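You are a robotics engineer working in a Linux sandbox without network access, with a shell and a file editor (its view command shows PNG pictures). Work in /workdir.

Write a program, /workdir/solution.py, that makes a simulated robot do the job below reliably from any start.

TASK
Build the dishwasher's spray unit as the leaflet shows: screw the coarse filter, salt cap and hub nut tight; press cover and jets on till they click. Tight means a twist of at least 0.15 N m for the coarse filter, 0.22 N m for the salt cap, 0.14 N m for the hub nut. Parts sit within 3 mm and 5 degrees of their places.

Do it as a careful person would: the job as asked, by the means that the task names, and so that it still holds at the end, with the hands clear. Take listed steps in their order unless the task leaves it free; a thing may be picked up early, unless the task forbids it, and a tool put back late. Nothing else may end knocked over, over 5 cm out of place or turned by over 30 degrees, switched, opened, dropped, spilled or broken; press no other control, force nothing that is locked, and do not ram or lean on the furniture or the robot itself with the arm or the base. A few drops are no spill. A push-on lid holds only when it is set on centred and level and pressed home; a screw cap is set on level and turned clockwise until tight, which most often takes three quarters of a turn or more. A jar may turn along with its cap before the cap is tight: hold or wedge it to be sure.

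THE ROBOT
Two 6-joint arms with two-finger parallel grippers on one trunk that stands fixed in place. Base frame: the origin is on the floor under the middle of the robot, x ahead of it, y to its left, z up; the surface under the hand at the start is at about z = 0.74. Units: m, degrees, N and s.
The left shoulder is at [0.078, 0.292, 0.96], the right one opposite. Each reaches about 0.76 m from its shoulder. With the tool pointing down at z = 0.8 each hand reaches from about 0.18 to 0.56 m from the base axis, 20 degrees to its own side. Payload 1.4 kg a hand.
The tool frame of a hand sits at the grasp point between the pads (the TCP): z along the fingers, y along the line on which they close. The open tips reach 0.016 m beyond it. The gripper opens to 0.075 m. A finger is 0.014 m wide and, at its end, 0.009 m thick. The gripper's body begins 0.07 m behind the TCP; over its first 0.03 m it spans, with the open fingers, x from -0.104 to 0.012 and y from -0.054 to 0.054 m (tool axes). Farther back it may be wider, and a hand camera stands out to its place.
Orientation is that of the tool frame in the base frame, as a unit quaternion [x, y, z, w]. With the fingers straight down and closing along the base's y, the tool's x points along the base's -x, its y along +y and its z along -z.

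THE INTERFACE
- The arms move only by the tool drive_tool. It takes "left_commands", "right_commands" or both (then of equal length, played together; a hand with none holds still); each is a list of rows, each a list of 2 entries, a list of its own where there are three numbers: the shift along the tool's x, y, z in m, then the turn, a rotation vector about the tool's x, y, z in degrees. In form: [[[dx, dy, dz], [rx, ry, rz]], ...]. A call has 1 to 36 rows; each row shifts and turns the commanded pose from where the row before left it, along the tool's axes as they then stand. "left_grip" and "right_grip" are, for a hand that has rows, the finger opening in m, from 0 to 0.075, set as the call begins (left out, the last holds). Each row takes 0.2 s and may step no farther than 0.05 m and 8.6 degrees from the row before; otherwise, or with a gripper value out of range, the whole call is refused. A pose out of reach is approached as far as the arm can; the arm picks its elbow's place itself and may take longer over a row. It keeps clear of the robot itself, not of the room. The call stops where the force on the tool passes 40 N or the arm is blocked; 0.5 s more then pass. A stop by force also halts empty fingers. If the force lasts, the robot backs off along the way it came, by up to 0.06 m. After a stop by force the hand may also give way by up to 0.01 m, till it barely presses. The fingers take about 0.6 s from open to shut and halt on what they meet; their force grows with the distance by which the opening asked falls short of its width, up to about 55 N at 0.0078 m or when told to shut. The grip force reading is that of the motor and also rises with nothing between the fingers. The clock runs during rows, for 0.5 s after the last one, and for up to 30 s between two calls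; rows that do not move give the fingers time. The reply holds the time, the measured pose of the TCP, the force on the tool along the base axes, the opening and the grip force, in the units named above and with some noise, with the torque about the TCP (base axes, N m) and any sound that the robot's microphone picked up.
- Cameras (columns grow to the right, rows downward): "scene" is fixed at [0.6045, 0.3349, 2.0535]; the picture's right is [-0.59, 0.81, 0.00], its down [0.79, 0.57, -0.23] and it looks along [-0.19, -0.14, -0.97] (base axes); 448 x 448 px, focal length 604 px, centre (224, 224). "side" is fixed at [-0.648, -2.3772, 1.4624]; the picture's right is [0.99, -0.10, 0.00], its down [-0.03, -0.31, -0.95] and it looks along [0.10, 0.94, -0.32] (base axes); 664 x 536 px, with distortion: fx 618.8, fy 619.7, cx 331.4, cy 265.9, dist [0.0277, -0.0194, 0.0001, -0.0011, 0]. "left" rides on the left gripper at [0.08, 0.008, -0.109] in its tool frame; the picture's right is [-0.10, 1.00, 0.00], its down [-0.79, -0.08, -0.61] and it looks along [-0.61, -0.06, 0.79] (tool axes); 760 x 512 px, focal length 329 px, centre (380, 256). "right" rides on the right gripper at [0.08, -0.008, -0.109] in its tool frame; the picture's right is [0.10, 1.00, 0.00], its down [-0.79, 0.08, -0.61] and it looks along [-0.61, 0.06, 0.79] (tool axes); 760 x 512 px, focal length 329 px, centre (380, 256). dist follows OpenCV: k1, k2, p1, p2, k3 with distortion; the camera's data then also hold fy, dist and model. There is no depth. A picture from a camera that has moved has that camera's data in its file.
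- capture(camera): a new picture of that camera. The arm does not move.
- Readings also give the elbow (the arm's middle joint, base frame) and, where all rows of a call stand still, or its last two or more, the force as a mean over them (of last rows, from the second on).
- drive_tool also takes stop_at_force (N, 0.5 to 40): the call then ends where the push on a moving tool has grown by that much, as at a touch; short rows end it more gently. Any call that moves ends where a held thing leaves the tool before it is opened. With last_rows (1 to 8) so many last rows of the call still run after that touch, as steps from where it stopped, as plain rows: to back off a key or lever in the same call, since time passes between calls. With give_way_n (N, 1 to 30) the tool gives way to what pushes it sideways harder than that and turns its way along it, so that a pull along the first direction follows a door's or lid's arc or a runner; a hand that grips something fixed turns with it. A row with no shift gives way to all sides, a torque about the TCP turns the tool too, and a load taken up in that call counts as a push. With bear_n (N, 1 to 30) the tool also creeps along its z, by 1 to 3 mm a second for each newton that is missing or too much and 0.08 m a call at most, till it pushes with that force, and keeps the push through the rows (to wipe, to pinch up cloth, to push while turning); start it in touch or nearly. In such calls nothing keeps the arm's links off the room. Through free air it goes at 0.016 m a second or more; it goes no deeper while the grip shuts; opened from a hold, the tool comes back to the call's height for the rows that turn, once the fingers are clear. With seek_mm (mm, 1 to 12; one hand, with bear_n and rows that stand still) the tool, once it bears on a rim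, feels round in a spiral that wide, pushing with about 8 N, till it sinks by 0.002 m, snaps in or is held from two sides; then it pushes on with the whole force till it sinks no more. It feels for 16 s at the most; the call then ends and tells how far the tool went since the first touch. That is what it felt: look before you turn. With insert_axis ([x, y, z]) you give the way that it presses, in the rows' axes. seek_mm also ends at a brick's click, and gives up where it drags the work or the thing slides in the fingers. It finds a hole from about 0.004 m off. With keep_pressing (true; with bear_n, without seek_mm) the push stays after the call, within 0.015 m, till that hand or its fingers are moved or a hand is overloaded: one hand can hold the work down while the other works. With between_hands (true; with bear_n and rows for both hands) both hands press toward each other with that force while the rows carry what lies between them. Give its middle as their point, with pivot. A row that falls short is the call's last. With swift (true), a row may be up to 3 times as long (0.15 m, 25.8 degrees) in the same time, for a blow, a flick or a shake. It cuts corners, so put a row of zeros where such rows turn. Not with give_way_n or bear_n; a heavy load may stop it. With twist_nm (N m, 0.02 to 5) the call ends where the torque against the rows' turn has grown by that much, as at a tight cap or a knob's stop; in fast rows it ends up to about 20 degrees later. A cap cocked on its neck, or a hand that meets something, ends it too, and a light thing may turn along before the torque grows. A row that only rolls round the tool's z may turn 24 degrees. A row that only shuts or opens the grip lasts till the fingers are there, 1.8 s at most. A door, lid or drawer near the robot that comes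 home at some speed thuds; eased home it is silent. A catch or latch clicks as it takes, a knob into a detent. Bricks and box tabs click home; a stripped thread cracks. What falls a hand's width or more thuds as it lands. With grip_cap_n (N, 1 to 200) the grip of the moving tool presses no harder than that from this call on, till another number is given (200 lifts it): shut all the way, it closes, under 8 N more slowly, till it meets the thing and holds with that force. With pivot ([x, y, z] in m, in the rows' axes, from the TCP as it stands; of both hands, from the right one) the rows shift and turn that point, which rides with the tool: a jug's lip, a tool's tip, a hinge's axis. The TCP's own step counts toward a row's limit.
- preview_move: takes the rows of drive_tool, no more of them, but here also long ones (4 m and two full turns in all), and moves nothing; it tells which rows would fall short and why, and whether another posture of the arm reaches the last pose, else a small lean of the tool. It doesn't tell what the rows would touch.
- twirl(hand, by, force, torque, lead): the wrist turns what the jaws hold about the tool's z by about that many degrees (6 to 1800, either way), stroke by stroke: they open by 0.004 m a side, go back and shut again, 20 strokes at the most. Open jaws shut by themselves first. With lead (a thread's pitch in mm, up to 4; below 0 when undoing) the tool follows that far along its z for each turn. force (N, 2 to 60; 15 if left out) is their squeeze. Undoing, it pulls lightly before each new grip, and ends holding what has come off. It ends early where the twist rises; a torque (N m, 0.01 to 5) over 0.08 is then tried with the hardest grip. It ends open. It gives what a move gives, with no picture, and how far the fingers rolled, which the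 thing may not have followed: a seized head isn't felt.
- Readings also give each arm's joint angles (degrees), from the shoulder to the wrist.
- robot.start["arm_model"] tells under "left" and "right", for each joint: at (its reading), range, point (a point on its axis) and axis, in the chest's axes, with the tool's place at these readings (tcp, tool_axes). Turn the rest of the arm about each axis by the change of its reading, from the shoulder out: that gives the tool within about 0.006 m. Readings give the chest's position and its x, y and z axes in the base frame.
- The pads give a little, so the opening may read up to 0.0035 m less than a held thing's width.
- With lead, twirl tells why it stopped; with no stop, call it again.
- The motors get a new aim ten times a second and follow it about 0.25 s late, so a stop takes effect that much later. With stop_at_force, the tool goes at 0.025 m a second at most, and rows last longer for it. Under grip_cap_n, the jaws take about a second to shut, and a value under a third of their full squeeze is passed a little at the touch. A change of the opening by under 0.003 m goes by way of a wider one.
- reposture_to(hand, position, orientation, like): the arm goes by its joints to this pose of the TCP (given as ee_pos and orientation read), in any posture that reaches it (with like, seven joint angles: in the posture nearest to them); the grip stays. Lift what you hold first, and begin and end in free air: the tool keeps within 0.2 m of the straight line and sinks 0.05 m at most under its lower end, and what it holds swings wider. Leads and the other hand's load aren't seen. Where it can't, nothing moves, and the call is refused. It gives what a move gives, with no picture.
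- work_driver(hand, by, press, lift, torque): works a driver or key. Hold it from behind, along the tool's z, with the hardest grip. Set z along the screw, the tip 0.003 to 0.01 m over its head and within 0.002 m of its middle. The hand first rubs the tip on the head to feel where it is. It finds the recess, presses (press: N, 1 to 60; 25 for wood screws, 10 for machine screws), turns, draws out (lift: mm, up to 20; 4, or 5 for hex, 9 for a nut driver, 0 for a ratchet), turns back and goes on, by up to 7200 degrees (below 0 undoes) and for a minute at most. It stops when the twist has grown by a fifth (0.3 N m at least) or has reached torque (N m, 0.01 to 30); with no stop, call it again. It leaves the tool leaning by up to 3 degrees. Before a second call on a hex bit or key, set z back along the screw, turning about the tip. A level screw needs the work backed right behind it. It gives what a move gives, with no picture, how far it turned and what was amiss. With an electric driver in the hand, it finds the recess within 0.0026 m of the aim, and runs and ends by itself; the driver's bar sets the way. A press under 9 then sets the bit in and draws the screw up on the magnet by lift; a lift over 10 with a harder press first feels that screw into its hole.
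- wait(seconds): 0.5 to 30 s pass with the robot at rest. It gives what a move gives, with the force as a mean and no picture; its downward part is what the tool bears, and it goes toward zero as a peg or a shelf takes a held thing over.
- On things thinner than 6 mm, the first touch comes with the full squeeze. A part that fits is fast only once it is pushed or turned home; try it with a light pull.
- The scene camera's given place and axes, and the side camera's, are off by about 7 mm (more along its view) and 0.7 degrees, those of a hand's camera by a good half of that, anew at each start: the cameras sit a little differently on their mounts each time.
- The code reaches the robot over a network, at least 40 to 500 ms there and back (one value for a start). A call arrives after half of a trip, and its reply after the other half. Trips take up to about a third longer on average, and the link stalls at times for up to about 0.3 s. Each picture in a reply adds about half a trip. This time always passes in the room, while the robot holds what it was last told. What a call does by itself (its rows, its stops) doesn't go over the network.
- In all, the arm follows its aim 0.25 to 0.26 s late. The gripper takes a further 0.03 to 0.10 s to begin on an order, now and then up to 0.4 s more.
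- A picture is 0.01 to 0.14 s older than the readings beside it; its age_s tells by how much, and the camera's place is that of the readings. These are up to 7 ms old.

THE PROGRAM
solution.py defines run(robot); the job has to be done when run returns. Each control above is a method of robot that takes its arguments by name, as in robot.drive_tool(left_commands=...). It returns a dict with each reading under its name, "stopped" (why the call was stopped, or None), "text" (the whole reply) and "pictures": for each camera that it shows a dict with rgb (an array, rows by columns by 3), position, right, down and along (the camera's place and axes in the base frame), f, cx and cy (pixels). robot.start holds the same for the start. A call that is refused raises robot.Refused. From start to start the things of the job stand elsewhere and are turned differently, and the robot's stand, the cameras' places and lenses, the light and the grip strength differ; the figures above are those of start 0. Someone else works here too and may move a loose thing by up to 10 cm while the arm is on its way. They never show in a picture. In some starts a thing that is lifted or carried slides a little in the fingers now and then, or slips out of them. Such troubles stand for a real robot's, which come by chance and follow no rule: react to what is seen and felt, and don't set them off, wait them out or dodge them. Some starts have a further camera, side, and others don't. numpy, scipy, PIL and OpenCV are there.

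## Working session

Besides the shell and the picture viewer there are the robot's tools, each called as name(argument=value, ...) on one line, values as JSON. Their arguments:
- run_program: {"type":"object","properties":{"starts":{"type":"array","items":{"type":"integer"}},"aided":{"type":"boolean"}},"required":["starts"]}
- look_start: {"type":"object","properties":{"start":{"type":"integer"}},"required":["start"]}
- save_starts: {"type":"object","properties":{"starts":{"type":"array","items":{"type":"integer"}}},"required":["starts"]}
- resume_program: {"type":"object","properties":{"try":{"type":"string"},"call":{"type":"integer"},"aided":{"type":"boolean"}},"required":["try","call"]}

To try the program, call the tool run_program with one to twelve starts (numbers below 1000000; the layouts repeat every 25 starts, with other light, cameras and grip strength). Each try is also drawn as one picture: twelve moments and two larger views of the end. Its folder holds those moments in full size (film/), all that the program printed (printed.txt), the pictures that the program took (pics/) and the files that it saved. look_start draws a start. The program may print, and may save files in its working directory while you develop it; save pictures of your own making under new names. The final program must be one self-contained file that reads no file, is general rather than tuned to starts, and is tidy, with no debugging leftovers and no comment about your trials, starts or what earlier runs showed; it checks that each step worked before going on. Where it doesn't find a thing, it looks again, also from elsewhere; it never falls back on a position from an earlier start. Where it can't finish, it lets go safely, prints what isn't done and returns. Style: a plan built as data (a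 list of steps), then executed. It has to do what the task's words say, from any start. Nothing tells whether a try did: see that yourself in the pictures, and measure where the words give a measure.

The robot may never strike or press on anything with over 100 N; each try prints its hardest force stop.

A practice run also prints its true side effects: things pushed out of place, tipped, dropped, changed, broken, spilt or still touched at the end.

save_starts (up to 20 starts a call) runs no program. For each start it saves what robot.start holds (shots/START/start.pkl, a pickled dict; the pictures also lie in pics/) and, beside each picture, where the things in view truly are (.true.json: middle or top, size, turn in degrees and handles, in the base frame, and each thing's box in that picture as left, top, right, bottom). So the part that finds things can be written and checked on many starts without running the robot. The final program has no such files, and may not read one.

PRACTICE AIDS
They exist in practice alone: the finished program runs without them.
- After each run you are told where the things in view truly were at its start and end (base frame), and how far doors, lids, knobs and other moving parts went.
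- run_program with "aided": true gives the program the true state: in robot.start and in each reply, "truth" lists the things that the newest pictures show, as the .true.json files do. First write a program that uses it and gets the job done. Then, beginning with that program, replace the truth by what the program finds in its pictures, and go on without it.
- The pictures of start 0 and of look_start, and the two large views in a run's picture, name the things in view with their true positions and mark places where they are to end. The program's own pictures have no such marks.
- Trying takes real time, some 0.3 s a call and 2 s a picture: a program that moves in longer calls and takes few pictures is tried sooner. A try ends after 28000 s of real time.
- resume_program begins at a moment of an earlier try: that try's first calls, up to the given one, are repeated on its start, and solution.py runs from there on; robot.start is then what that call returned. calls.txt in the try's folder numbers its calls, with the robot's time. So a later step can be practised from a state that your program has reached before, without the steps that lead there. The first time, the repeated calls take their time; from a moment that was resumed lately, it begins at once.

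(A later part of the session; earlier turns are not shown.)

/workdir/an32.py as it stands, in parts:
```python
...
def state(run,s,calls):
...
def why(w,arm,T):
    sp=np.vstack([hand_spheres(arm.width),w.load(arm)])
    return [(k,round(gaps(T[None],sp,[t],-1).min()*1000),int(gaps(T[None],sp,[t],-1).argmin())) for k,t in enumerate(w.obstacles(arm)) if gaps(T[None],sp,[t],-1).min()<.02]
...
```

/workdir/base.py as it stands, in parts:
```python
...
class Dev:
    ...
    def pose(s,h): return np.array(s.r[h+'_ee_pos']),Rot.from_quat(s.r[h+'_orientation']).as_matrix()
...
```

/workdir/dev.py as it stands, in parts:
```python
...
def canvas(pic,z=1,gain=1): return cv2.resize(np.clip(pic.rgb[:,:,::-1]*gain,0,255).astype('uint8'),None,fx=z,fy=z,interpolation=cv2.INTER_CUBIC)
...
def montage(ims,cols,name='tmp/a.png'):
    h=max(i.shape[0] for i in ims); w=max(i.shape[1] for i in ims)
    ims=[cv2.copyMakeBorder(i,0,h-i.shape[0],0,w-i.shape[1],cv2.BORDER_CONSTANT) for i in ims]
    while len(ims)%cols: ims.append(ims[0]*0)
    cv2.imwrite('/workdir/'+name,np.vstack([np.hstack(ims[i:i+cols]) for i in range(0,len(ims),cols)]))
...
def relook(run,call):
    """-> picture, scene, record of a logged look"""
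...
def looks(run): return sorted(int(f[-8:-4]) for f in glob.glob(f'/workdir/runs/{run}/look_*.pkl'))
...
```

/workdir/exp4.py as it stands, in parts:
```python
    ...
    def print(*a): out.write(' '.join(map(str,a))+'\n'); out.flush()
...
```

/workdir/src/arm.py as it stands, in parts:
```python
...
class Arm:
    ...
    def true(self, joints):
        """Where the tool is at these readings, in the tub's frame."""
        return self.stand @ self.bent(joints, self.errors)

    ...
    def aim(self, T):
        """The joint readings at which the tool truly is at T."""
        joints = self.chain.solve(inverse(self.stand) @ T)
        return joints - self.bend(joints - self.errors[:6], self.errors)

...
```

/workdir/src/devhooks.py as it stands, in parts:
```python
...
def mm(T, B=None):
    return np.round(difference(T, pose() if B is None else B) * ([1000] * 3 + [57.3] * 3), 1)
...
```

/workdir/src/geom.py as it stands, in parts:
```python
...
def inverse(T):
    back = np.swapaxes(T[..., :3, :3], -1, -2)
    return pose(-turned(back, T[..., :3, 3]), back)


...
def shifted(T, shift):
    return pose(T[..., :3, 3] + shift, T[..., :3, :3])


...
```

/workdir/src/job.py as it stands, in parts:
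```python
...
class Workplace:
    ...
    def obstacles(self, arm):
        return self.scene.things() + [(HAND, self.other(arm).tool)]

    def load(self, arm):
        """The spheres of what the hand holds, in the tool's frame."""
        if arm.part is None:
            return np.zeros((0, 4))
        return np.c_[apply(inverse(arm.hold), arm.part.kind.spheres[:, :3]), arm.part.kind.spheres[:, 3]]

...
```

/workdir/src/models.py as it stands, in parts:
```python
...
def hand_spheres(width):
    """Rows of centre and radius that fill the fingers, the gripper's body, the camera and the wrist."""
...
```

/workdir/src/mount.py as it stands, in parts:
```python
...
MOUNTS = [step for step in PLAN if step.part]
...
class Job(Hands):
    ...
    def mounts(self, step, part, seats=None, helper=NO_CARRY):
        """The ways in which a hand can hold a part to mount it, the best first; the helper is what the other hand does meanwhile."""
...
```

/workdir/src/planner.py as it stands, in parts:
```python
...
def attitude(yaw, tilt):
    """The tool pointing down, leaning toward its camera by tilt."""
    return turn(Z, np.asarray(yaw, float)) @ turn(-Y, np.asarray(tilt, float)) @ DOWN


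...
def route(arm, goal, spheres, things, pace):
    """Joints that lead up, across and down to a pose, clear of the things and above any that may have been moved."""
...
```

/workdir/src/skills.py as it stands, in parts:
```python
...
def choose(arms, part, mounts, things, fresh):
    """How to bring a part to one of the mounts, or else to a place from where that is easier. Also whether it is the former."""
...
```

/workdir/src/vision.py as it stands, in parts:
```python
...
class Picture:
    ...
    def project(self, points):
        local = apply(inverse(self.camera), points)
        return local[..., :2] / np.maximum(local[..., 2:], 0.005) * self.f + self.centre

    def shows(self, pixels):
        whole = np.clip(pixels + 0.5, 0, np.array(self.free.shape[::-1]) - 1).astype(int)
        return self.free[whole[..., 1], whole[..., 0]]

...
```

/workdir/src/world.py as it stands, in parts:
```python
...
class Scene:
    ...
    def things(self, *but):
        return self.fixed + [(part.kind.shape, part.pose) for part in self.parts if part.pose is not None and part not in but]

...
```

View /workdir/tmp/a.png

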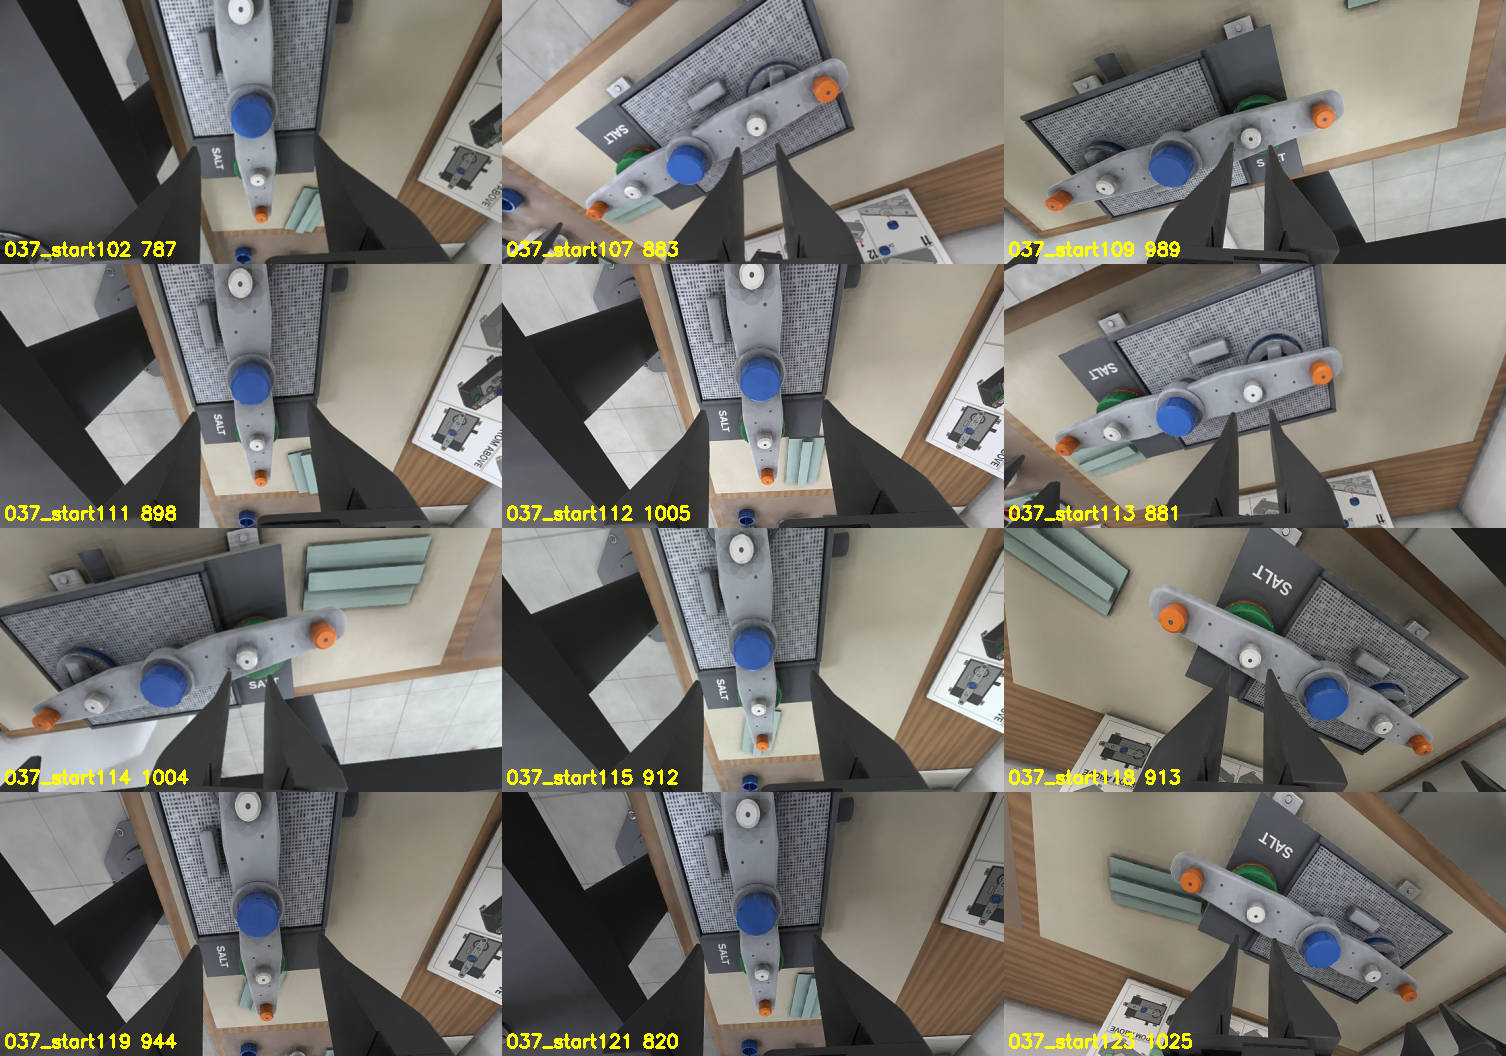

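```bash
cd /workdir; cat > an54.py <<'E'
from wp import *
ims=[]
for s in 111,112,119:
    run=f'037_start{s}'
    for c in looks(run)[::-1]:
        pic,S,d=relook(run,c); u=pic.project(np.array([(0,.13,.125),(0,.15,.12)]))
        if pic.shows(u).all(): break
    im=cv2.resize(canvas(pic)[:400],None,fx=.66,fy=.66,interpolation=cv2.INTER_AREA); ims.append(cv2.putText(im,run+' %d of %d'%(c,looks(run)[-1]),(4,255),0,.6,(0,255,255),2))
montage(ims,3)
E
python3 an54.py; sed -n '/spray arm/p' runs/037_start114/notes.txt | cut -c1-260; awk -F'[][ ]' '$2>=450 && $2<=510' runs/037_start114/notes.txt | grep -v "look\|=====" | cut -c1-150; echo; grep -h "===== spray" runs/03[67]_*/notes.txt | cut -c1-230;  awk -F'[][ ]' '$2>=510 && $2<=540' runs/036_start105/notes.txt | grep -v "look" | cut -c1-250
```

```text
[31 90s] survey right ['spray arm']
[439 788s] ===== spray arm 3.2 left Grip(width=0.046, height=0.004, yaws=(0, 180), xy=(0, 0), mounts=True, risk=0, roll=0) tilt 0 0 [117.6 252.8   0.    0.   -0.  103.8] [  0.   0. 107.]
[443 796s] located spray arm [1.5 1.3 0.4 0.  0.  0.1]
[462 820s] FAILURE lay spray arm the left hand was stopped on its way: stopped in row 9 (left hand): the held thing left the tool; the commanded pose is now the measured one
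[465 827s] ===== spray arm 3.2 left Grip(width=0.046, height=0.004, yaws=(0, 180), xy=(0, 0), mounts=True, risk=0, roll=0) tilt 0 0 [ 94.8 233.4   0.    0.   -0.  102.7] [  0.   0. 107.]
[468 834s] located spray arm [0.3 1.5 0.5 0.  0.  0.3]
[477 849s] FAILURE lay spray arm the left hand was stopped on its way: stopped in row 9 (left hand): the held thing left the tool; the commanded pose is now the measured one
[480 854s] ===== spray arm 4.6 left Grip(width=0.046, height=0.004, yaws=(0, 180), xy=(0, 0), mounts=True, risk=0, roll=0) tilt 0 0 [174.  251.8   0.    0.    0.  104.1] [  0.   0. 107.]
[483 861s] located spray arm [4.5 2.9 1.2 0.  0.  0.4]
[458 812s] down [ 0.2 -0.3  1.   0.1  0.1 -0.2]
[459 813s] shut 0.045 32.0 [ 0.7  0.7  1.1  0.  -0.  -0.1]
[461 817s] lifted 0.045 [-0.01 -0.01  0.  ] []
[462 820s] STOP stopped in row 9 (left hand): the held thing left the tool; the commanded pose is now the measured one
[462 820s] FAILURE lay spray arm the left hand was stopped on its way: stopped in row 9 (left hand): the held thing left the tool; the commanded pose 
[465 827s] survey left []
[468 834s] located spray arm [0.3 1.5 0.5 0.  0.  0.3]
[474 842s] down [-0.4  0.3  0.2  0.1 -0.  -0.4]
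[475 843s] shut 0.0451 32.1 [-0.2  0.4 -1.1  0.1 -0.  -0.4]
[476 845s] lifted 0.0451 [0. 0. 0.] []
[477 849s] STOP stopped in row 9 (left hand): the held thing left the tool; the commanded pose is now the measured one
[477 849s] FAILURE lay spray arm the left hand was stopped on its way: stopped in row 9 (left hand): the held thing left the tool; the commanded pose 
[480 854s] survey left []
[483 861s] located spray arm [4.5 2.9 1.2 0.  0.  0.4]
[500 880s] down [-0.6  0.  -2.7  0.   0.  -0. ]
[501 881s] shut 0.0451 30.7 [-1.2  0.1 -2.9  0.   0.2  0.1]
[503 884s] lifted 0.0451 [-0.01 -0.01  0.  ] []
[507 901s] in hand 0.48 71 / 0.46 68 [ 2.5 -2.6  1.5 -0.5  1.5  1.1] [ 2.2 -2.   2.5 -2.9  0.7  1.1]
[507 901s] base 0.97 60 [-0.3 -0.4  0.   0.   0.  -0.1]

[402 767s] ===== spray arm 3.3 left Grip(width=0.046, height=0.004, yaws=(0, 180), xy=(0, 0), mounts=True, risk=0, roll=0) tilt 0 0 [167.3 251.2   0.    0.   -0.  116.5] [  0.   0. 107.]
[549 1179s] ===== spray arm 15.2 left Grip(width=0.0077, height=0.0135, yaws=(90, 270, 70, 110, 250, 290), xy=(0.072, 0), mounts=False, risk=5, roll=0) tilt 34 0 [210.4 170.    0.7   0.   -0.   85.4] [ -9. 280.   0.]
[569 1227s] ===== spray arm 3.3 left Grip(width=0.046, height=0.004, yaws=(0, 180), xy=(0, 0), mounts=True, risk=0, roll=0) tilt 0 0 [ -3.4 283.3   0.    0.    0.  156.3] [  0.   0. 107.]
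[516 965s] ===== spray arm 3.1 left Grip(width=0.046, height=0.004, yaws=(0, 180), xy=(0, 0), mounts=True, risk=0, roll=0) tilt 0 0 [146.8 159.2   0.4   0.    0.   98.3] [  0.   0. 107.]
[509 1084s] ===== spray arm 3.5 left Grip(width=0.046, height=0.004, yaws=(0, 180), xy=(0, 0), mounts=True, risk=0, roll=0) tilt 0 0 [178.6 207.    0.2   0.   -0.   83.5] [  0.   0. 107.]
[526 1126s] ===== spray arm 3.4 left Grip(width=0.046, height=0.004, yaws=(0, 180), xy=(0, 0), mounts=True, risk=0, roll=0) tilt 0 0 [176.8 205.6   1.4   0.    0.   77.8] [  0.   0. 107.]
[511 930s] ===== spray arm 14.7 left Grip(width=0.0077, height=0.0135, yaws=(90, 270, 70, 110, 250, 290), xy=(-0.072, 0), mounts=False, risk=5, roll=0) tilt 29 0 [217.3 238.5   0.    0.   -0.   86.4] [-49. 260.   0.]
[535 974s] ===== spray arm 3.1 left Grip(width=0.046, height=0.004, yaws=(0, 180), xy=(0, 0), mounts=True, risk=0, roll=0) tilt 0 0 [-47. 260.  -0.   0.   0.  36.] [  0.   0. 107.]
[686 1432s] ===== spray arm 16.2 left Grip(width=0.0077, height=0.0135, yaws=(90, 270, 70, 110, 250, 290), xy=(0.072, 0), mounts=False, risk=5, roll=0) tilt 34 0 [205.8 203.1   0.    0.   -0.   93.6] [-89. 220.   0.]
[718 1497s] ===== spray arm 3.2 left Grip(width=0.046, height=0.004, yaws=(0, 180), xy=(0, 0), mounts=True, risk=0, roll=0) tilt 0 0 [-86.4 218.9  -0.    0.    0.   12.3] [  0.   0. 107.]
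[555 1074s] ===== spray arm 11.4 left Grip(width=0.046, height=0.004, yaws=(0, 180), xy=(0, 0), mounts=True, risk=0, roll=0) tilt 21 0 [205.9 210.    0.    0.   -0.   79.5] [-89. 280.   0.]
[585 1144s] ===== spray arm 3.1 left Grip(width=0.046, height=0.004, yaws=(0, 180), xy=(0, 0), mounts=True, risk=0, roll=0) tilt 0 0 [-87.6 279.7  -0.    0.    0.  -23.9] [  0.   0. 107.]
[561 1109s] ===== spray arm 13.0 left Grip(width=0.0077, height=0.0135, yaws=(90, 270, 70, 110, 250, 290), xy=(0.072, 0), mounts=False, risk=5, roll=0) tilt 21 0 [205.1 170.5   1.1   0.   -0.   86.5] [ 51. 260.   0.]
[586 1159s] ===== spray arm 3.2 left Grip(width=0.046, height=0.004, yaws=(0, 180), xy=(0, 0), mounts=True, risk=0, roll=0) tilt 0 0 [ 53.3 259.6   0.    0.    0.  144. ] [  0.   0. 107.]
[505 873s] ===== spray arm 22.1 right Grip(width=0.0275, height=0.003, yaws=(0, 180), xy=(-0.13, 0), mounts=False, risk=10, roll=0) tilt 25 0 [182.3 240.5   0.    0.   -0.   93.9] [211. -80.   0.]
[534 916s] ===== spray arm 3.0 right Grip(width=0.046, height=0.004, yaws=(0, 180), xy=(0, 0), mounts=True, risk=0, roll=0) tilt 0 0 [210.7 -82.9  -0.    0.    0.   84.1] [  0.   0. 107.]
[539 926s] ===== spray arm 9.9 right Grip(width=0.046, height=0.004, yaws=(0, 180), xy=(0, 0), mounts=True, risk=0, roll=0) tilt 20 0 [212.1 -71.7   0.2   0.   -0.   84.7] [  0.   0. 107.]
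[379 770s] ===== spray arm 3.2 left Grip(width=0.046, height=0.004, yaws=(0, 180), xy=(0, 0), mounts=True, risk=0, roll=0) tilt 0 0 [215.7 225.4   0.    0.   -0.   79.1] [  0.   0. 107.]
[445 772s] ===== spray arm 3.3 left Grip(width=0.046, height=0.004, yaws=(0, 180), xy=(0, 0), mounts=True, risk=0, roll=0) tilt 0 0 [170.4 197.5   0.    0.   -0.   80.1] [  0.   0. 107.]
[442 813s] ===== spray arm 13.8 left Grip(width=0.0077, height=0.0135, yaws=(90, 270, 70, 110, 250, 290), xy=(-0.072, 0), mounts=False, risk=5, roll=0) tilt 25 0 [223.3 220.6   0.    0.   -0.   90.2] [-49. 240.   0.]
[472 864s] ===== spray arm 3.0 left Grip(width=0.046, height=0.004, yaws=(0, 180), xy=(0, 0), mounts=True, risk=0, roll=0) tilt 0 0 [-47.9 239.6   0.    0.    0.   24.4] [  0.   0. 107.]
[464 838s] ===== spray arm 11.7 left Grip(width=0.0077, height=0.0135, yaws=(90, 270, 70, 110, 250, 290), xy=(-0.072, 0), mounts=False, risk=5, roll=0) tilt 14 0 [190.5 232.    0.    0.   -0.   79.4] [ -9. 260.   0.]
[486 888s] ===== spray arm 3.0 left Grip(width=0.046, height=0.004, yaws=(0, 180), xy=(0, 0), mounts=True, risk=0, roll=0) tilt 0 0 [ -6.5 259.9   0.    0.    0.   24.3] [  0.   0. 107.]
[574 1118s] ===== spray arm 13.2 left Grip(width=0.0077, height=0.0135, yaws=(90, 270, 70, 110, 250, 290), xy=(0.072, 0), mounts=False, risk=5, roll=0) tilt 21 0 [209.4 161.2   0.    0.   -0.   83.9] [-89. 220.   0.]
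[603 1173s] ===== spray arm 3.0 left Grip(width=0.046, height=0.004, yaws=(0, 180), xy=(0, 0), mounts=True, risk=0, roll=0) tilt 0 0 [-88.5 219.5   0.    0.    0.   23.6] [  0.   0. 107.]
[475 860s] ===== spray arm 3.2 left Grip(width=0.046, height=0.004, yaws=(0, 180), xy=(0, 0), mounts=True, risk=0, roll=0) tilt 0 0 [223.  131.    0.    0.   -0.   87.7] [  0.   0. 107.]
[439 788s] ===== spray arm 3.2 left Grip(width=0.046, height=0.004, yaws=(0, 180), xy=(0, 0), mounts=True, risk=0, roll=0) tilt 0 0 [117.6 252.8   0.    0.   -0.  103.8] [  0.   0. 107.]
[465 827s] ===== spray arm 3.2 left Grip(width=0.046, height=0.004, yaws=(0, 180), xy=(0, 0), mounts=True, risk=0, roll=0) tilt 0 0 [ 94.8 233.4   0.    0.   -0.  102.7] [  0.   0. 107.]
[480 854s] ===== spray arm 4.6 left Grip(width=0.046, height=0.004, yaws=(0, 180), xy=(0, 0), mounts=True, risk=0, roll=0) tilt 0 0 [174.  251.8   0.    0.    0.  104.1] [  0.   0. 107.]
[422 774s] ===== spray arm 5.9 left Grip(width=0.046, height=0.004, yaws=(0, 180), xy=(0, 0), mounts=True, risk=0, roll=0) tilt 10 0 [192.6 211.7   0.    0.    0.  110.7] [  0.   0. 107.]
[495 899s] ===== spray arm 3.1 left Grip(width=0.046, height=0.004, yaws=(0, 180), xy=(0, 0), mounts=True, risk=0, roll=0) tilt 0 0 [174.5 211.9   0.    0.    0.   88.5] [  0.   0. 107.]
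[463 874s] ===== spray arm 13.1 left Grip(width=0.0077, height=0.0135, yaws=(90, 270, 70, 110, 250, 290), xy=(-0.072, 0), mounts=False, risk=5, roll=0) tilt 21 0 [216.8 215.8   0.    0.   -0.   94.6] [-89. 240.   0.]
[483 921s] ===== spray arm 3.0 left Grip(width=0.046, height=0.004, yaws=(0, 180), xy=(0, 0), mounts=True, risk=0, roll=0) tilt 0 0 [-87.4 239.    0.    0.    0.   35.7] [  0.   0. 107.]
[369 695s] ===== spray arm 3.3 left Grip(width=0.046, height=0.004, yaws=(0, 180), xy=(0, 0), mounts=True, risk=0, roll=0) tilt 0 0 [199.1 141.8   0.    0.   -0.   87.7] [  0.   0. 107.]
[513 1014s] ===== spray arm 12.7 left Grip(width=0.0077, height=0.0135, yaws=(90, 270, 70, 110, 250, 290), xy=(0.072, 0), mounts=False, risk=5, roll=0) tilt 21 0 [200.6 190.8   0.    0.   -0.   81.8] [-49. 220.   0.]
[542 1069s] ===== spray arm 3.1 left Grip(width=0.046, height=0.004, yaws=(0, 180), xy=(0, 0), mounts=True, risk=0, roll=0) tilt 0 0 [-48.8 219.5   0.    0.    0.   12.2] [  0.   0. 107.]
[514 1101s] located spray arm [ 2.9 -0.2  0.4  0.  -0.  -0.1]
[519 1110s] down [-0.2  0.   0.3 -0.2 -0.4 -0.2]
[520 1112s] shut 0.045 32.2 [-1.6  0.2 -1.5 -0.1  0.1 -0.2]
[521 1114s] lifted 0.045 [0. 0. 0.] []
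[522 1117s] STOP stopped in row 9 (left hand): the held thing left the tool; the commanded pose is now the measured one
[522 1117s] FAILURE lay spray arm the left hand was stopped on its way: stopped in row 9 (left hand): the held thing left the tool; the commanded pose is now the measured one
[526 1126s] survey left []
[526 1126s] ===== spray arm 3.4 left Grip(width=0.046, height=0.004, yaws=(0, 180), xy=(0, 0), mounts=True, risk=0, roll=0) tilt 0 0 [176.8 205.6   1.4   0.    0.   77.8] [  0.   0. 107.]
[529 1136s] located spray arm [ 2.   0.8 -1.   0.  -0.   0.3]
[537 1148s] down [-0.3 -0.2 -1.2  0.   0.2 -0. ]
[538 1149s] shut 0.045 31.9 [ 0.2  0.  -1.   0.   0.1  0. ]
[539 1152s] lifted 0.045 [0. 0. 0.] []
```

View /workdir/tmp/a.png

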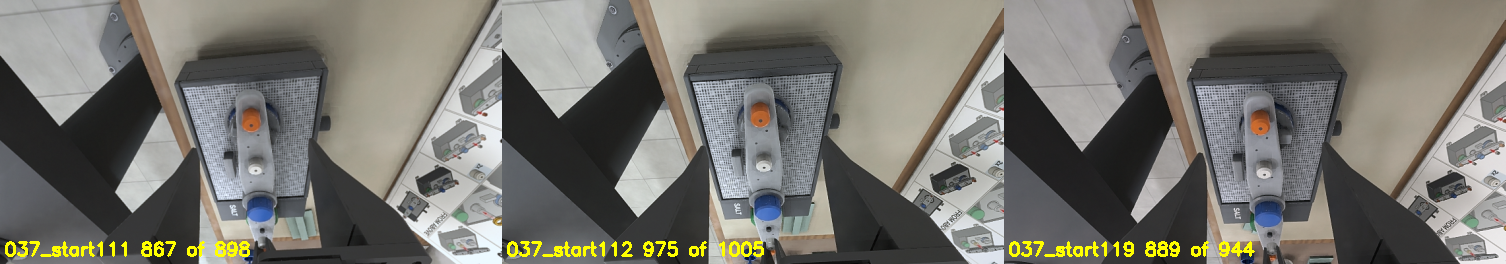

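```bash
cd /workdir; for d in runs/03[67]_*; do awk -v d=$d '/===== spray/{f=1} f&&/in hand/{print d, $0; f=0}' $d/notes.txt | cut -c1-150; done; cat > an55.py <<'E'
from an32 import *
ims=[]
for run,cs in ('037_start114',(465,468,480,483,507)),('036_start105',(526,)):
    for c in cs:
        pic,S,d=relook(run,c); ims.append(cv2.putText(cv2.resize(canvas(pic)[:430],None,fx=.66,fy=.66,interpolation=cv2.INTER_AREA),run+' %d'%c,(4,275),0,.6,(0,255,255),2))
montage(ims,3)
for run,s,c0 in ('037_start114',14,468),('036_start105',5,514):
    w,arm=state(run,s,[c for c in looks(run) if c<=c0]); part=w.scene.blade; step=MOUNTS[8]
    for a in w.arms:
        if a is not arm: a.joints=a.aim(inverse(w.calibration.tub)@pose((.24,a.side*.365,1.03),attitude(a.side*20,0)))
    c,direct=choose(w.arms,part,w.mounts(step,part),w.scene.things(part),True)
    arm.joints=arm.aim(shifted(c.source@c.hold,.03*Z)); arm.part,arm.hold,arm.width=part,c.hold,.045; part.pose=None
    goal=shifted(c.target,.037*Z)@c.hold
    p=route(arm,goal,np.vstack([hand_spheres(.045),w.load(arm)]),w.obstacles(arm),.03); print(run)
    for n,j in enumerate(p): print(n+1,j,mm(arm.true(j)@inverse(c.hold)),why(w,arm,arm.true(j)))
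E
python3 an55.py
```

```text
runs/036_start101 [420 806s] in hand 0.72 99 / 0.71 98 [ 0.2  0.3  0.  -0.2 -0.   0.2] [ 0.2  0.4  0.1 -1.  -0.   0.2]
runs/036_start103 [564 1217s] in hand 0.69 136 / 0.71 140 [ 0.8  0.2  1.3 -0.6  1.5  0.5] [ 0.8  0.1  1.2 -0.7  1.7  0.5]
runs/036_start103 [585 1259s] in hand 0.75 87 / 0.78 91 [-0.6  0.1 -1.5 -0.2 -0.4  0.1] [-0.5  0.1 -1.6 -1.  -0.2  0.2]
runs/036_start104 [532 997s] in hand 0.82 107 / 0.82 106 [ 0.6  0.2  0.1 -0.1  0.1  0. ] [ 0.6  0.5  0.1 -1.6  0.2 -0.1]
runs/036_start105 [544 1162s] in hand 0.74 98 / 0.75 101 [-0.4 -0.   0.6 -0.1  1.4  0.1] [-0.4  0.   0.7 -0.3  1.4  0.2]
runs/036_start108 [530 967s] in hand 0.37 59 / 0.62 97 [ 1.5 -1.6  2.1 -0.3  0.2 -0.9] [-1.9 -0.3  8.3  2.6 -5.8  1.1]
runs/036_start108 [553 1006s] in hand 0.79 102 / 0.81 104 [ 0.5  0.1  0.3 -0.2 -0.2 -0.1] [ 0.5  0.2  0.3 -0.6 -0.2 -0.2]
runs/036_start116 [713 1488s] in hand 0.50 99 / 0.51 101 [-1.3  0.6  2.7 -1.  -1.1  0.2] [-1.7  0.5  3.2 -1.2 -2.   0.1]
runs/036_start116 [739 1535s] in hand 0.50 69 / 0.45 61 [ 3.2  2.   1.6  0.4  1.4 -1.6] [ 3.6  1.7  1.6  2.4  1.2 -1.4]
runs/036_start117 [580 1136s] in hand 0.69 82 / 0.77 90 [ 1.5  0.   2.1  0.1  0.1 -0.3] [ 1.  -0.1  3.3  0.4  1.1 -0.2]
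runs/036_start117 [599 1175s] in hand 0.75 96 / 0.84 109 [-0.1  0.1  0.  -0.2 -0.1 -0. ] [-0.1  0.5  0.1 -1.5 -0.  -0.1]
runs/036_start120 [581 1151s] in hand 0.50 98 / 0.68 136 [ 0.1  2.2  1.6 -1.2 -0.1 -0.3] [-2.6  1.   6.1 -3.8 -2.4 -1.4]
runs/036_start120 [599 1184s] in hand 0.70 93 / 0.76 101 [ 0.9  0.2  0.1 -0.4  0.2 -0. ] [ 1.   0.5 -0.1 -1.6  0.2 -0.1]
runs/036_start122 [528 908s] in hand 0.27 48 / 0.60 106 [ 8.2 -1.1  2.  -0.1  1.7  0.3] [14.   0.5  9.1 -0.8  3.4  1.2]
runs/036_start122 [552 952s] in hand 0.84 156 / 0.83 153 [-0.6 -0.1  1.8  0.2 -0.5 -0.1] [-0.7 -0.2  1.9  0.7 -0.5 -0.2]
runs/037_start102 [396 813s] in hand 0.43 61 / 0.49 64 [ 3.6 -2.6 -0.1 -0.3  2.4  1.8] [ 6.8 -2.1 -4.4 -0.4  4.1  2. ]
runs/037_start107 [469 811s] in hand 0.44 64 / 0.47 70 [ 3.4  0.9  0.7  0.2  1.  -0.5] [ 2.4  0.6  2.3  0.9  1.2 -0.1]
runs/037_start109 [467 857s] in hand 0.78 146 / 0.78 146 [ 0.2 -0.3  1.   0.4  1.7 -0.4] [ 0.2 -0.3  1.   0.4  1.9 -0.4]
runs/037_start109 [493 896s] in hand 0.55 76 / 0.55 75 [ 3.2 -0.2  0.2  0.3  0.8  1.7] [ 3.7 -0.4 -0.5  1.6  1.6  1.5]
runs/037_start111 [481 881s] in hand 0.87 158 / 0.87 158 [-0.2 -0.1 -0.5  0.1  1.3 -0.6] [-0.1 -0.1 -0.5  0.1  1.4 -0.6]
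runs/037_start111 [499 915s] in hand 0.79 107 / 0.82 112 [-1.1  0.1 -0.2 -0.2 -0.   0.4] [-1.1  0.4 -0.1 -1.3 -0.   0.4]
runs/037_start112 [598 1165s] in hand 0.73 140 / 0.78 150 [ 0.3  0.3 -0.1  0.1  1.6  1.1] [ 0.3  0.3 -0.1  0.   1.7  1.1]
runs/037_start112 [620 1204s] in hand 0.78 109 / 0.79 110 [ 0.   0.1  0.4 -0.1 -0.4  0.2] [-0.1  0.2  0.5 -0.7 -0.4  0.1]
runs/037_start113 [492 891s] in hand 0.85 120 / 0.86 122 [ 1.4  0.2  0.1 -0.2  0.2 -0.1] [ 1.4  0.3  0.1 -0.8  0.2 -0.2]
runs/037_start114 [507 901s] in hand 0.48 71 / 0.46 68 [ 2.5 -2.6  1.5 -0.5  1.5  1.1] [ 2.2 -2.   2.5 -2.9  0.7  1.1]
runs/037_start115 [450 830s] in hand 0.77 96 / 0.80 99 [ 2.8  0.1  0.8 -0.3 -0.3  0.5] [ 2.8  0.2  0.8 -0.8 -0.3  0.5]
runs/037_start118 [513 940s] in hand 0.81 114 / 0.85 119 [ 1.1  0.1  0.4 -0.2 -0.2  0.2] [ 1.1  0.3  0.5 -1.  -0.1  0.1]
runs/037_start119 [478 912s] in hand 0.81 140 / 0.81 140 [-0.5 -0.1  0.9  0.1  1.3 -0.1] [-0.5 -0.1  0.9  0.1  1.4 -0.1]
runs/037_start119 [497 950s] in hand 0.80 114 / 0.78 112 [-1.   0.1  0.3 -0.3 -0.3  0.1] [-1.1  0.3  0.4 -1.3 -0.3  0. ]
runs/037_start121 [383 730s] in hand 0.63 89 / 0.72 101 [-0.  -0.2  1.3 -0.1  1.   1.5] [-0.2  0.2  1.6 -1.5  0.8  1.4]
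runs/037_start123 [537 1060s] in hand 0.72 139 / 0.82 163 [-0.3  1.2  2.9 -0.8  0.6  0.3] [-0.5  0.8  3.8 -2.1  0.9 -0.3]
runs/037_start123 [556 1101s] in hand 0.78 108 / 0.82 113 [-1.   0.2 -0.2 -0.3  0.  -0.2] [-0.9  0.6 -0.2 -1.8  0.2 -0.3]
037_start114
1 [-14.71  45.56  83.5   47.58  90.5   88.95] [ 94.7 233.4  36.2   0.    0.  102.7] [(0, 14, 119), (1, 13, 115)]
2 [-14.71  43.95  82.11  50.59  90.5   88.95] [ 94.7 233.4  53.6   0.    0.  102.7] [(0, 14, 119), (1, 17, 93)]
3 [-14.71  41.95  79.58  55.13  90.5   88.96] [ 94.7 233.4  78.6   0.    0.  102.7] [(0, 16, 119), (1, 17, 93)]
4 [-14.7   40.22  76.01  60.44  90.5   88.96] [ 94.7 233.4 106.4   0.    0.  102.7] [(1, 17, 93)]
5 [-14.69  39.15  72.02  65.49  90.5   88.97] [ 94.7 233.4 131.5   0.    0.  102.7] [(1, 17, 93)]
6 [-14.69  38.72  68.78  69.17  90.5   88.97] [ 94.7 233.4 148.8   0.    0.  102.7] [(1, 17, 93)]
7 [-14.69  38.63  67.52  70.52  90.5   88.97] [ 94.7 233.4 155.    0.    0.  102.7] [(1, 17, 93)]
8 [-14.18  38.34  67.95  70.37  90.49  89.39] [ 94.5 229.3 155.2   0.    0.  102.6] []
9 [-12.68  37.49  69.23  69.95  90.46  90.61] [ 93.9 217.4 155.8   0.    0.  102.4] []
10 [-10.28  36.12  71.29  69.27  90.4   92.56] [ 92.  198.6 156.7  -0.   -0.  101.9] []
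11 [-7.12 34.31 73.99 68.37 90.33 95.13] [ 88.  174.3 157.6  -0.   -0.  101.3] []
12 [-3.38 32.17 77.19 67.31 90.25 98.18] [ 81.3 146.3 158.3  -0.   -0.  100.6] []
13 [  0.73  29.83  80.7   66.14  90.16 101.52] [ 71.5 116.7 158.8  -0.   -0.   99.9] []
14 [  4.95  27.41  84.31  64.94  90.06 104.96] [ 59.   87.9 158.8  -0.   -0.   99.1] []
15 [  9.05  25.07  87.82  63.77  89.97 108.29] [ 44.5  61.6 158.4  -0.   -0.   98.3] []
16 [ 12.8   22.93  91.02  62.71  89.89 111.34] [ 29.6  39.2 157.6  -0.   -0.   97.6] []
17 [ 15.96  21.12  93.72  61.81  89.82 113.91] [ 15.8  21.6 156.7  -0.   -0.   97. ] []
18 [ 18.36  19.75  95.77  61.13  89.76 115.87] [  4.7   9.1 155.8   0.    0.   96.6] []
19 [ 19.86  18.89  97.06  60.71  89.73 117.09] [ -2.5   1.6 155.2   0.    0.   96.3] []
20 [ 20.37  18.6   97.49  60.56  89.72 117.5 ] [ -5.   -0.8 155.    0.    0.   96.2] []
21 [ 20.38  18.61  97.47  60.57  89.72 117.3 ] [ -5.1  -0.9 155.    0.    0.   96. ] []
22 [ 20.42  18.65  97.42  60.58  89.72 116.72] [ -5.5  -1.2 155.    0.    0.   95.4] []
23 [ 20.48  18.7   97.34  60.61  89.72 115.75] [ -6.2  -1.8 155.1   0.    0.   94.3] []
24 [ 20.57  18.78  97.23  60.64  89.72 114.39] [ -7.1  -2.5 155.1   0.    0.   92.9] []
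25 [ 20.68  18.88  97.08  60.68  89.71 112.66] [ -8.3  -3.3 155.1   0.    0.   91.1] []
26 [ 20.82  19.    96.9   60.74  89.71 110.56] [ -9.8  -4.3 155.2   0.    0.   88.8] []
27 [ 20.97  19.15  96.69  60.8   89.71 108.1 ] [-11.5  -5.4 155.2   0.    0.   86.2] []
28 [ 21.16  19.31  96.45  60.87  89.71 105.29] [-13.4  -6.5 155.3   0.    0.   83.2] []
29 [ 21.36  19.49  96.19  60.95  89.7  102.15] [-15.6  -7.6 155.3   0.    0.   79.9] []
30 [21.58 19.7  95.89 61.04 89.7  98.68] [-18.   -8.7 155.4   0.    0.   76.2] []
31 [21.83 19.92 95.57 61.13 89.69 94.91] [-20.5  -9.6 155.5   0.    0.   72.2] []
32 [22.09 20.15 95.23 61.23 89.69 90.84] [-23.2 -10.5 155.5   0.    0.   67.8] []
33 [22.37 20.4  94.86 61.34 89.68 86.51] [-26.  -11.1 155.6   0.    0.   63.2] []
34 [22.66 20.67 94.47 61.46 89.68 81.92] [-28.8 -11.5 155.7   0.    0.   58.3] []
35 [22.97 20.95 94.06 61.58 89.67 77.1 ] [-31.6 -11.6 155.7   0.    0.   53.2] []
36 [23.3  21.24 93.64 61.71 89.67 72.07] [-34.3 -11.4 155.8   0.    0.   47.8] []
37 [23.64 21.55 93.19 61.84 89.66 66.86] [-36.8 -10.9 155.8   0.    0.   42.3] []
38 [23.98 21.86 92.74 61.98 89.65 61.47] [-39.2 -10.2 155.9   0.    0.   36.6] []
39 [24.34 22.18 92.27 62.12 89.65 55.95] [-41.2  -9.1 155.9   0.    0.   30.7] []
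40 [24.7  22.51 91.79 62.26 89.64 50.32] [-42.9  -7.8 156.    0.    0.   24.7] []
41 [25.07 22.84 91.3  62.4  89.64 44.59] [-44.2  -6.3 156.    0.    0.   18.6] []
42 [25.45 23.18 90.81 62.55 89.63 38.8 ] [-45.1  -4.6 156.    0.    0.   12.4] []
43 [25.82 23.52 90.32 62.7  89.62 32.96] [-45.5  -2.8 156.    0.    0.    6.2] []
44 [26.2  23.86 89.82 62.84 89.62 27.12] [-45.5  -0.9 156.    0.    0.   -0. ] []
45 [26.58 24.2  89.32 62.99 89.61 21.29] [-44.9   0.9 156.    0.    0.   -6.2] []
46 [26.95 24.54 88.83 63.14 89.6  15.49] [-43.9   2.7 156.    0.    0.  -12.4] []
47 [27.32 24.87 88.35 63.28 89.6   9.77] [-42.4   4.3 156.    0.    0.  -18.5] []
48 [27.68 25.2  87.87 63.43 89.59  4.13] [-40.5   5.7 155.9   0.    0.  -24.5] []
49 [28.04 25.52 87.4  63.56 89.58 -1.39] [-38.2   6.9 155.9   0.    0.  -30.4] []
50 [28.39 25.83 86.94 63.7  89.58 -6.77] [-35.7   7.9 155.8   0.    0.  -36.1] []
51 [ 28.72  26.13  86.5   63.83  89.57 -11.99] [-32.9   8.5 155.8   0.    0.  -41.6] []
52 [ 29.05  26.43  86.07  63.96  89.56 -17.02] [-29.9   8.9 155.7   0.    0.  -47. ] []
53 [ 29.36  26.71  85.66  64.08  89.56 -21.84] [-26.9   9.  155.7   0.    0.  -52.1] []
54 [ 29.66  26.97  85.27  64.2   89.55 -26.42] [-23.8   8.8 155.6   0.    0.  -57. ] []
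55 [ 29.94  27.23  84.91  64.31  89.55 -30.76] [-20.7   8.4 155.5   0.    0.  -61.6] []
56 [ 30.2   27.46  84.56  64.41  89.54 -34.82] [-17.7   7.8 155.5   0.    0.  -66. ] []
57 [ 30.44  27.68  84.24  64.5   89.54 -38.6 ] [-14.9   7.  155.4   0.    0.  -70. ] []
58 [ 30.67  27.88  83.95  64.59  89.54 -42.06] [-12.2   6.1 155.3   0.    0.  -73.7] []
59 [ 30.87  28.07  83.68  64.67  89.53 -45.21] [ -9.7   5.2 155.3   0.    0.  -77. ] []
60 [ 31.05  28.23  83.44  64.74  89.53 -48.02] [ -7.5   4.2 155.2  -0.    0.  -80. ] []
61 [ 31.21  28.37  83.23  64.81  89.53 -50.48] [ -5.6   3.2 155.2  -0.    0.  -82.6] []
62 [ 31.34  28.5   83.06  64.86  89.52 -52.58] [ -3.9   2.3 155.1  -0.    0.  -84.9] []
63 [ 31.46  28.6   82.91  64.9   89.52 -54.31] [ -2.5   1.5 155.1  -0.    0.  -86.7] []
64 [ 31.54  28.67  82.79  64.94  89.52 -55.66] [ -1.4   0.9 155.1  -0.    0.  -88.1] []
65 [ 31.61  28.73  82.71  64.96  89.52 -56.64] [ -0.7   0.4 155.   -0.    0.  -89.2] []
66 [ 31.64  28.77  82.66  64.98  89.52 -57.22] [ -0.2   0.1 155.   -0.    0.  -89.8] []
67 [ 31.66  28.78  82.64  64.98  89.52 -57.42] [ -0.   0. 155.  -0.   0. -90.] []
68 [ 31.68  29.17  84.58  62.65  89.52 -57.39] [ -0.   0. 144.  -0.   0. -90.] [(0, 12, 104)]
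036_start105
1 [  0.68  61.04  55.48  69.13  91.63 -95.68] [178.6 207.   36.4   0.    0.   83.5] []
2 [  0.68  59.96  53.54  72.14  91.63 -95.69] [178.6 207.   53.7   0.    0.   83.5] []
3 [  0.67  58.9   49.82  76.92  91.63 -95.69] [178.6 207.   78.8   0.    0.   83.5] []
4 [  0.67  58.62  44.03  82.99  91.63 -95.7 ] [178.6 207.  106.6   0.    0.   83.5] []
5 [  0.66  59.65  36.34  87.5   91.63 -95.7 ] [188.1 207.  132.   -1.5  -1.7  83.5] []
6 [  0.66  61.99  27.81  87.5   91.63 -95.7 ] [215.7 206.8 152.3  -6.   -6.6  83.4] []
7 [  0.66  62.73  25.    87.5   91.63 -95.71] [224.  206.7 159.7  -7.5  -8.3  83.3] []
8 [  0.93  62.43  25.53  87.37  91.63 -95.37] [223.1 204.1 159.9  -7.5  -8.2  83.3] []
9 [  1.76  61.52  27.1   86.97  91.61 -94.39] [220.5 196.4 160.5  -7.4  -7.9  83.5] []
10 [  3.1   60.04  29.65  86.33  91.59 -92.78] [215.8 184.  161.3  -7.3  -7.4  83.8] []
11 [  4.91  58.04  33.1   85.46  91.56 -90.61] [208.6 167.5 162.3  -7.1  -6.7  84.2] []
12 [  7.13  55.58  37.33  84.39  91.52 -87.95] [198.5 148.  163.4  -6.8  -5.9  84.6] []
13 [  9.69  52.76  42.2   83.16  91.48 -84.89] [185.2 126.5 164.2  -6.4  -5.   85.2] []
14 [ 12.49  49.66  47.53  81.82  91.44 -81.53] [168.7 104.4 164.8  -5.9  -4.1  85.8] []
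15 [ 15.44  46.4   53.16  80.4   91.39 -77.99] [149.3  82.7 165.   -5.2  -3.2  86.4] []
16 [ 18.45  43.08  58.89  78.96  91.34 -74.38] [127.6  62.8 164.7  -4.5  -2.4  87. ] []
17 [ 21.41  39.82  64.52  77.54  91.29 -70.84] [104.5  45.4 163.8  -3.7  -1.8  87.6] []
18 [ 24.21  36.72  69.85  76.19  91.24 -67.48] [ 81.3  31.  162.6  -2.9  -1.2  88.2] []
19 [ 26.77  33.9   74.72  74.96  91.2  -64.42] [ 59.1  19.8 161.   -2.1  -0.8  88.7] []
20 [ 28.99  31.44  78.95  73.9   91.16 -61.76] [ 39.2  11.6 159.3  -1.4  -0.4  89.1] []
21 [ 30.8   29.44  82.4   73.03  91.13 -59.59] [ 22.7   6.  157.7  -0.8  -0.2  89.5] []
22 [ 32.14  27.96  84.95  72.38  91.11 -57.98] [ 10.3   2.5 156.4  -0.4  -0.1  89.8] []
23 [ 32.96  27.06  86.52  71.99  91.1  -57.  ] [  2.6   0.6 155.5  -0.1  -0.   90. ] []
24 [ 33.24  26.75  87.05  71.85  91.09 -56.66] [ -0.    0.  155.2   0.    0.   90. ] []
25 [ 33.26  27.22  88.94  69.49  91.09 -56.65] [ -0.   0. 144.   0.   0.  90.] [(0, 12, 104)]
```

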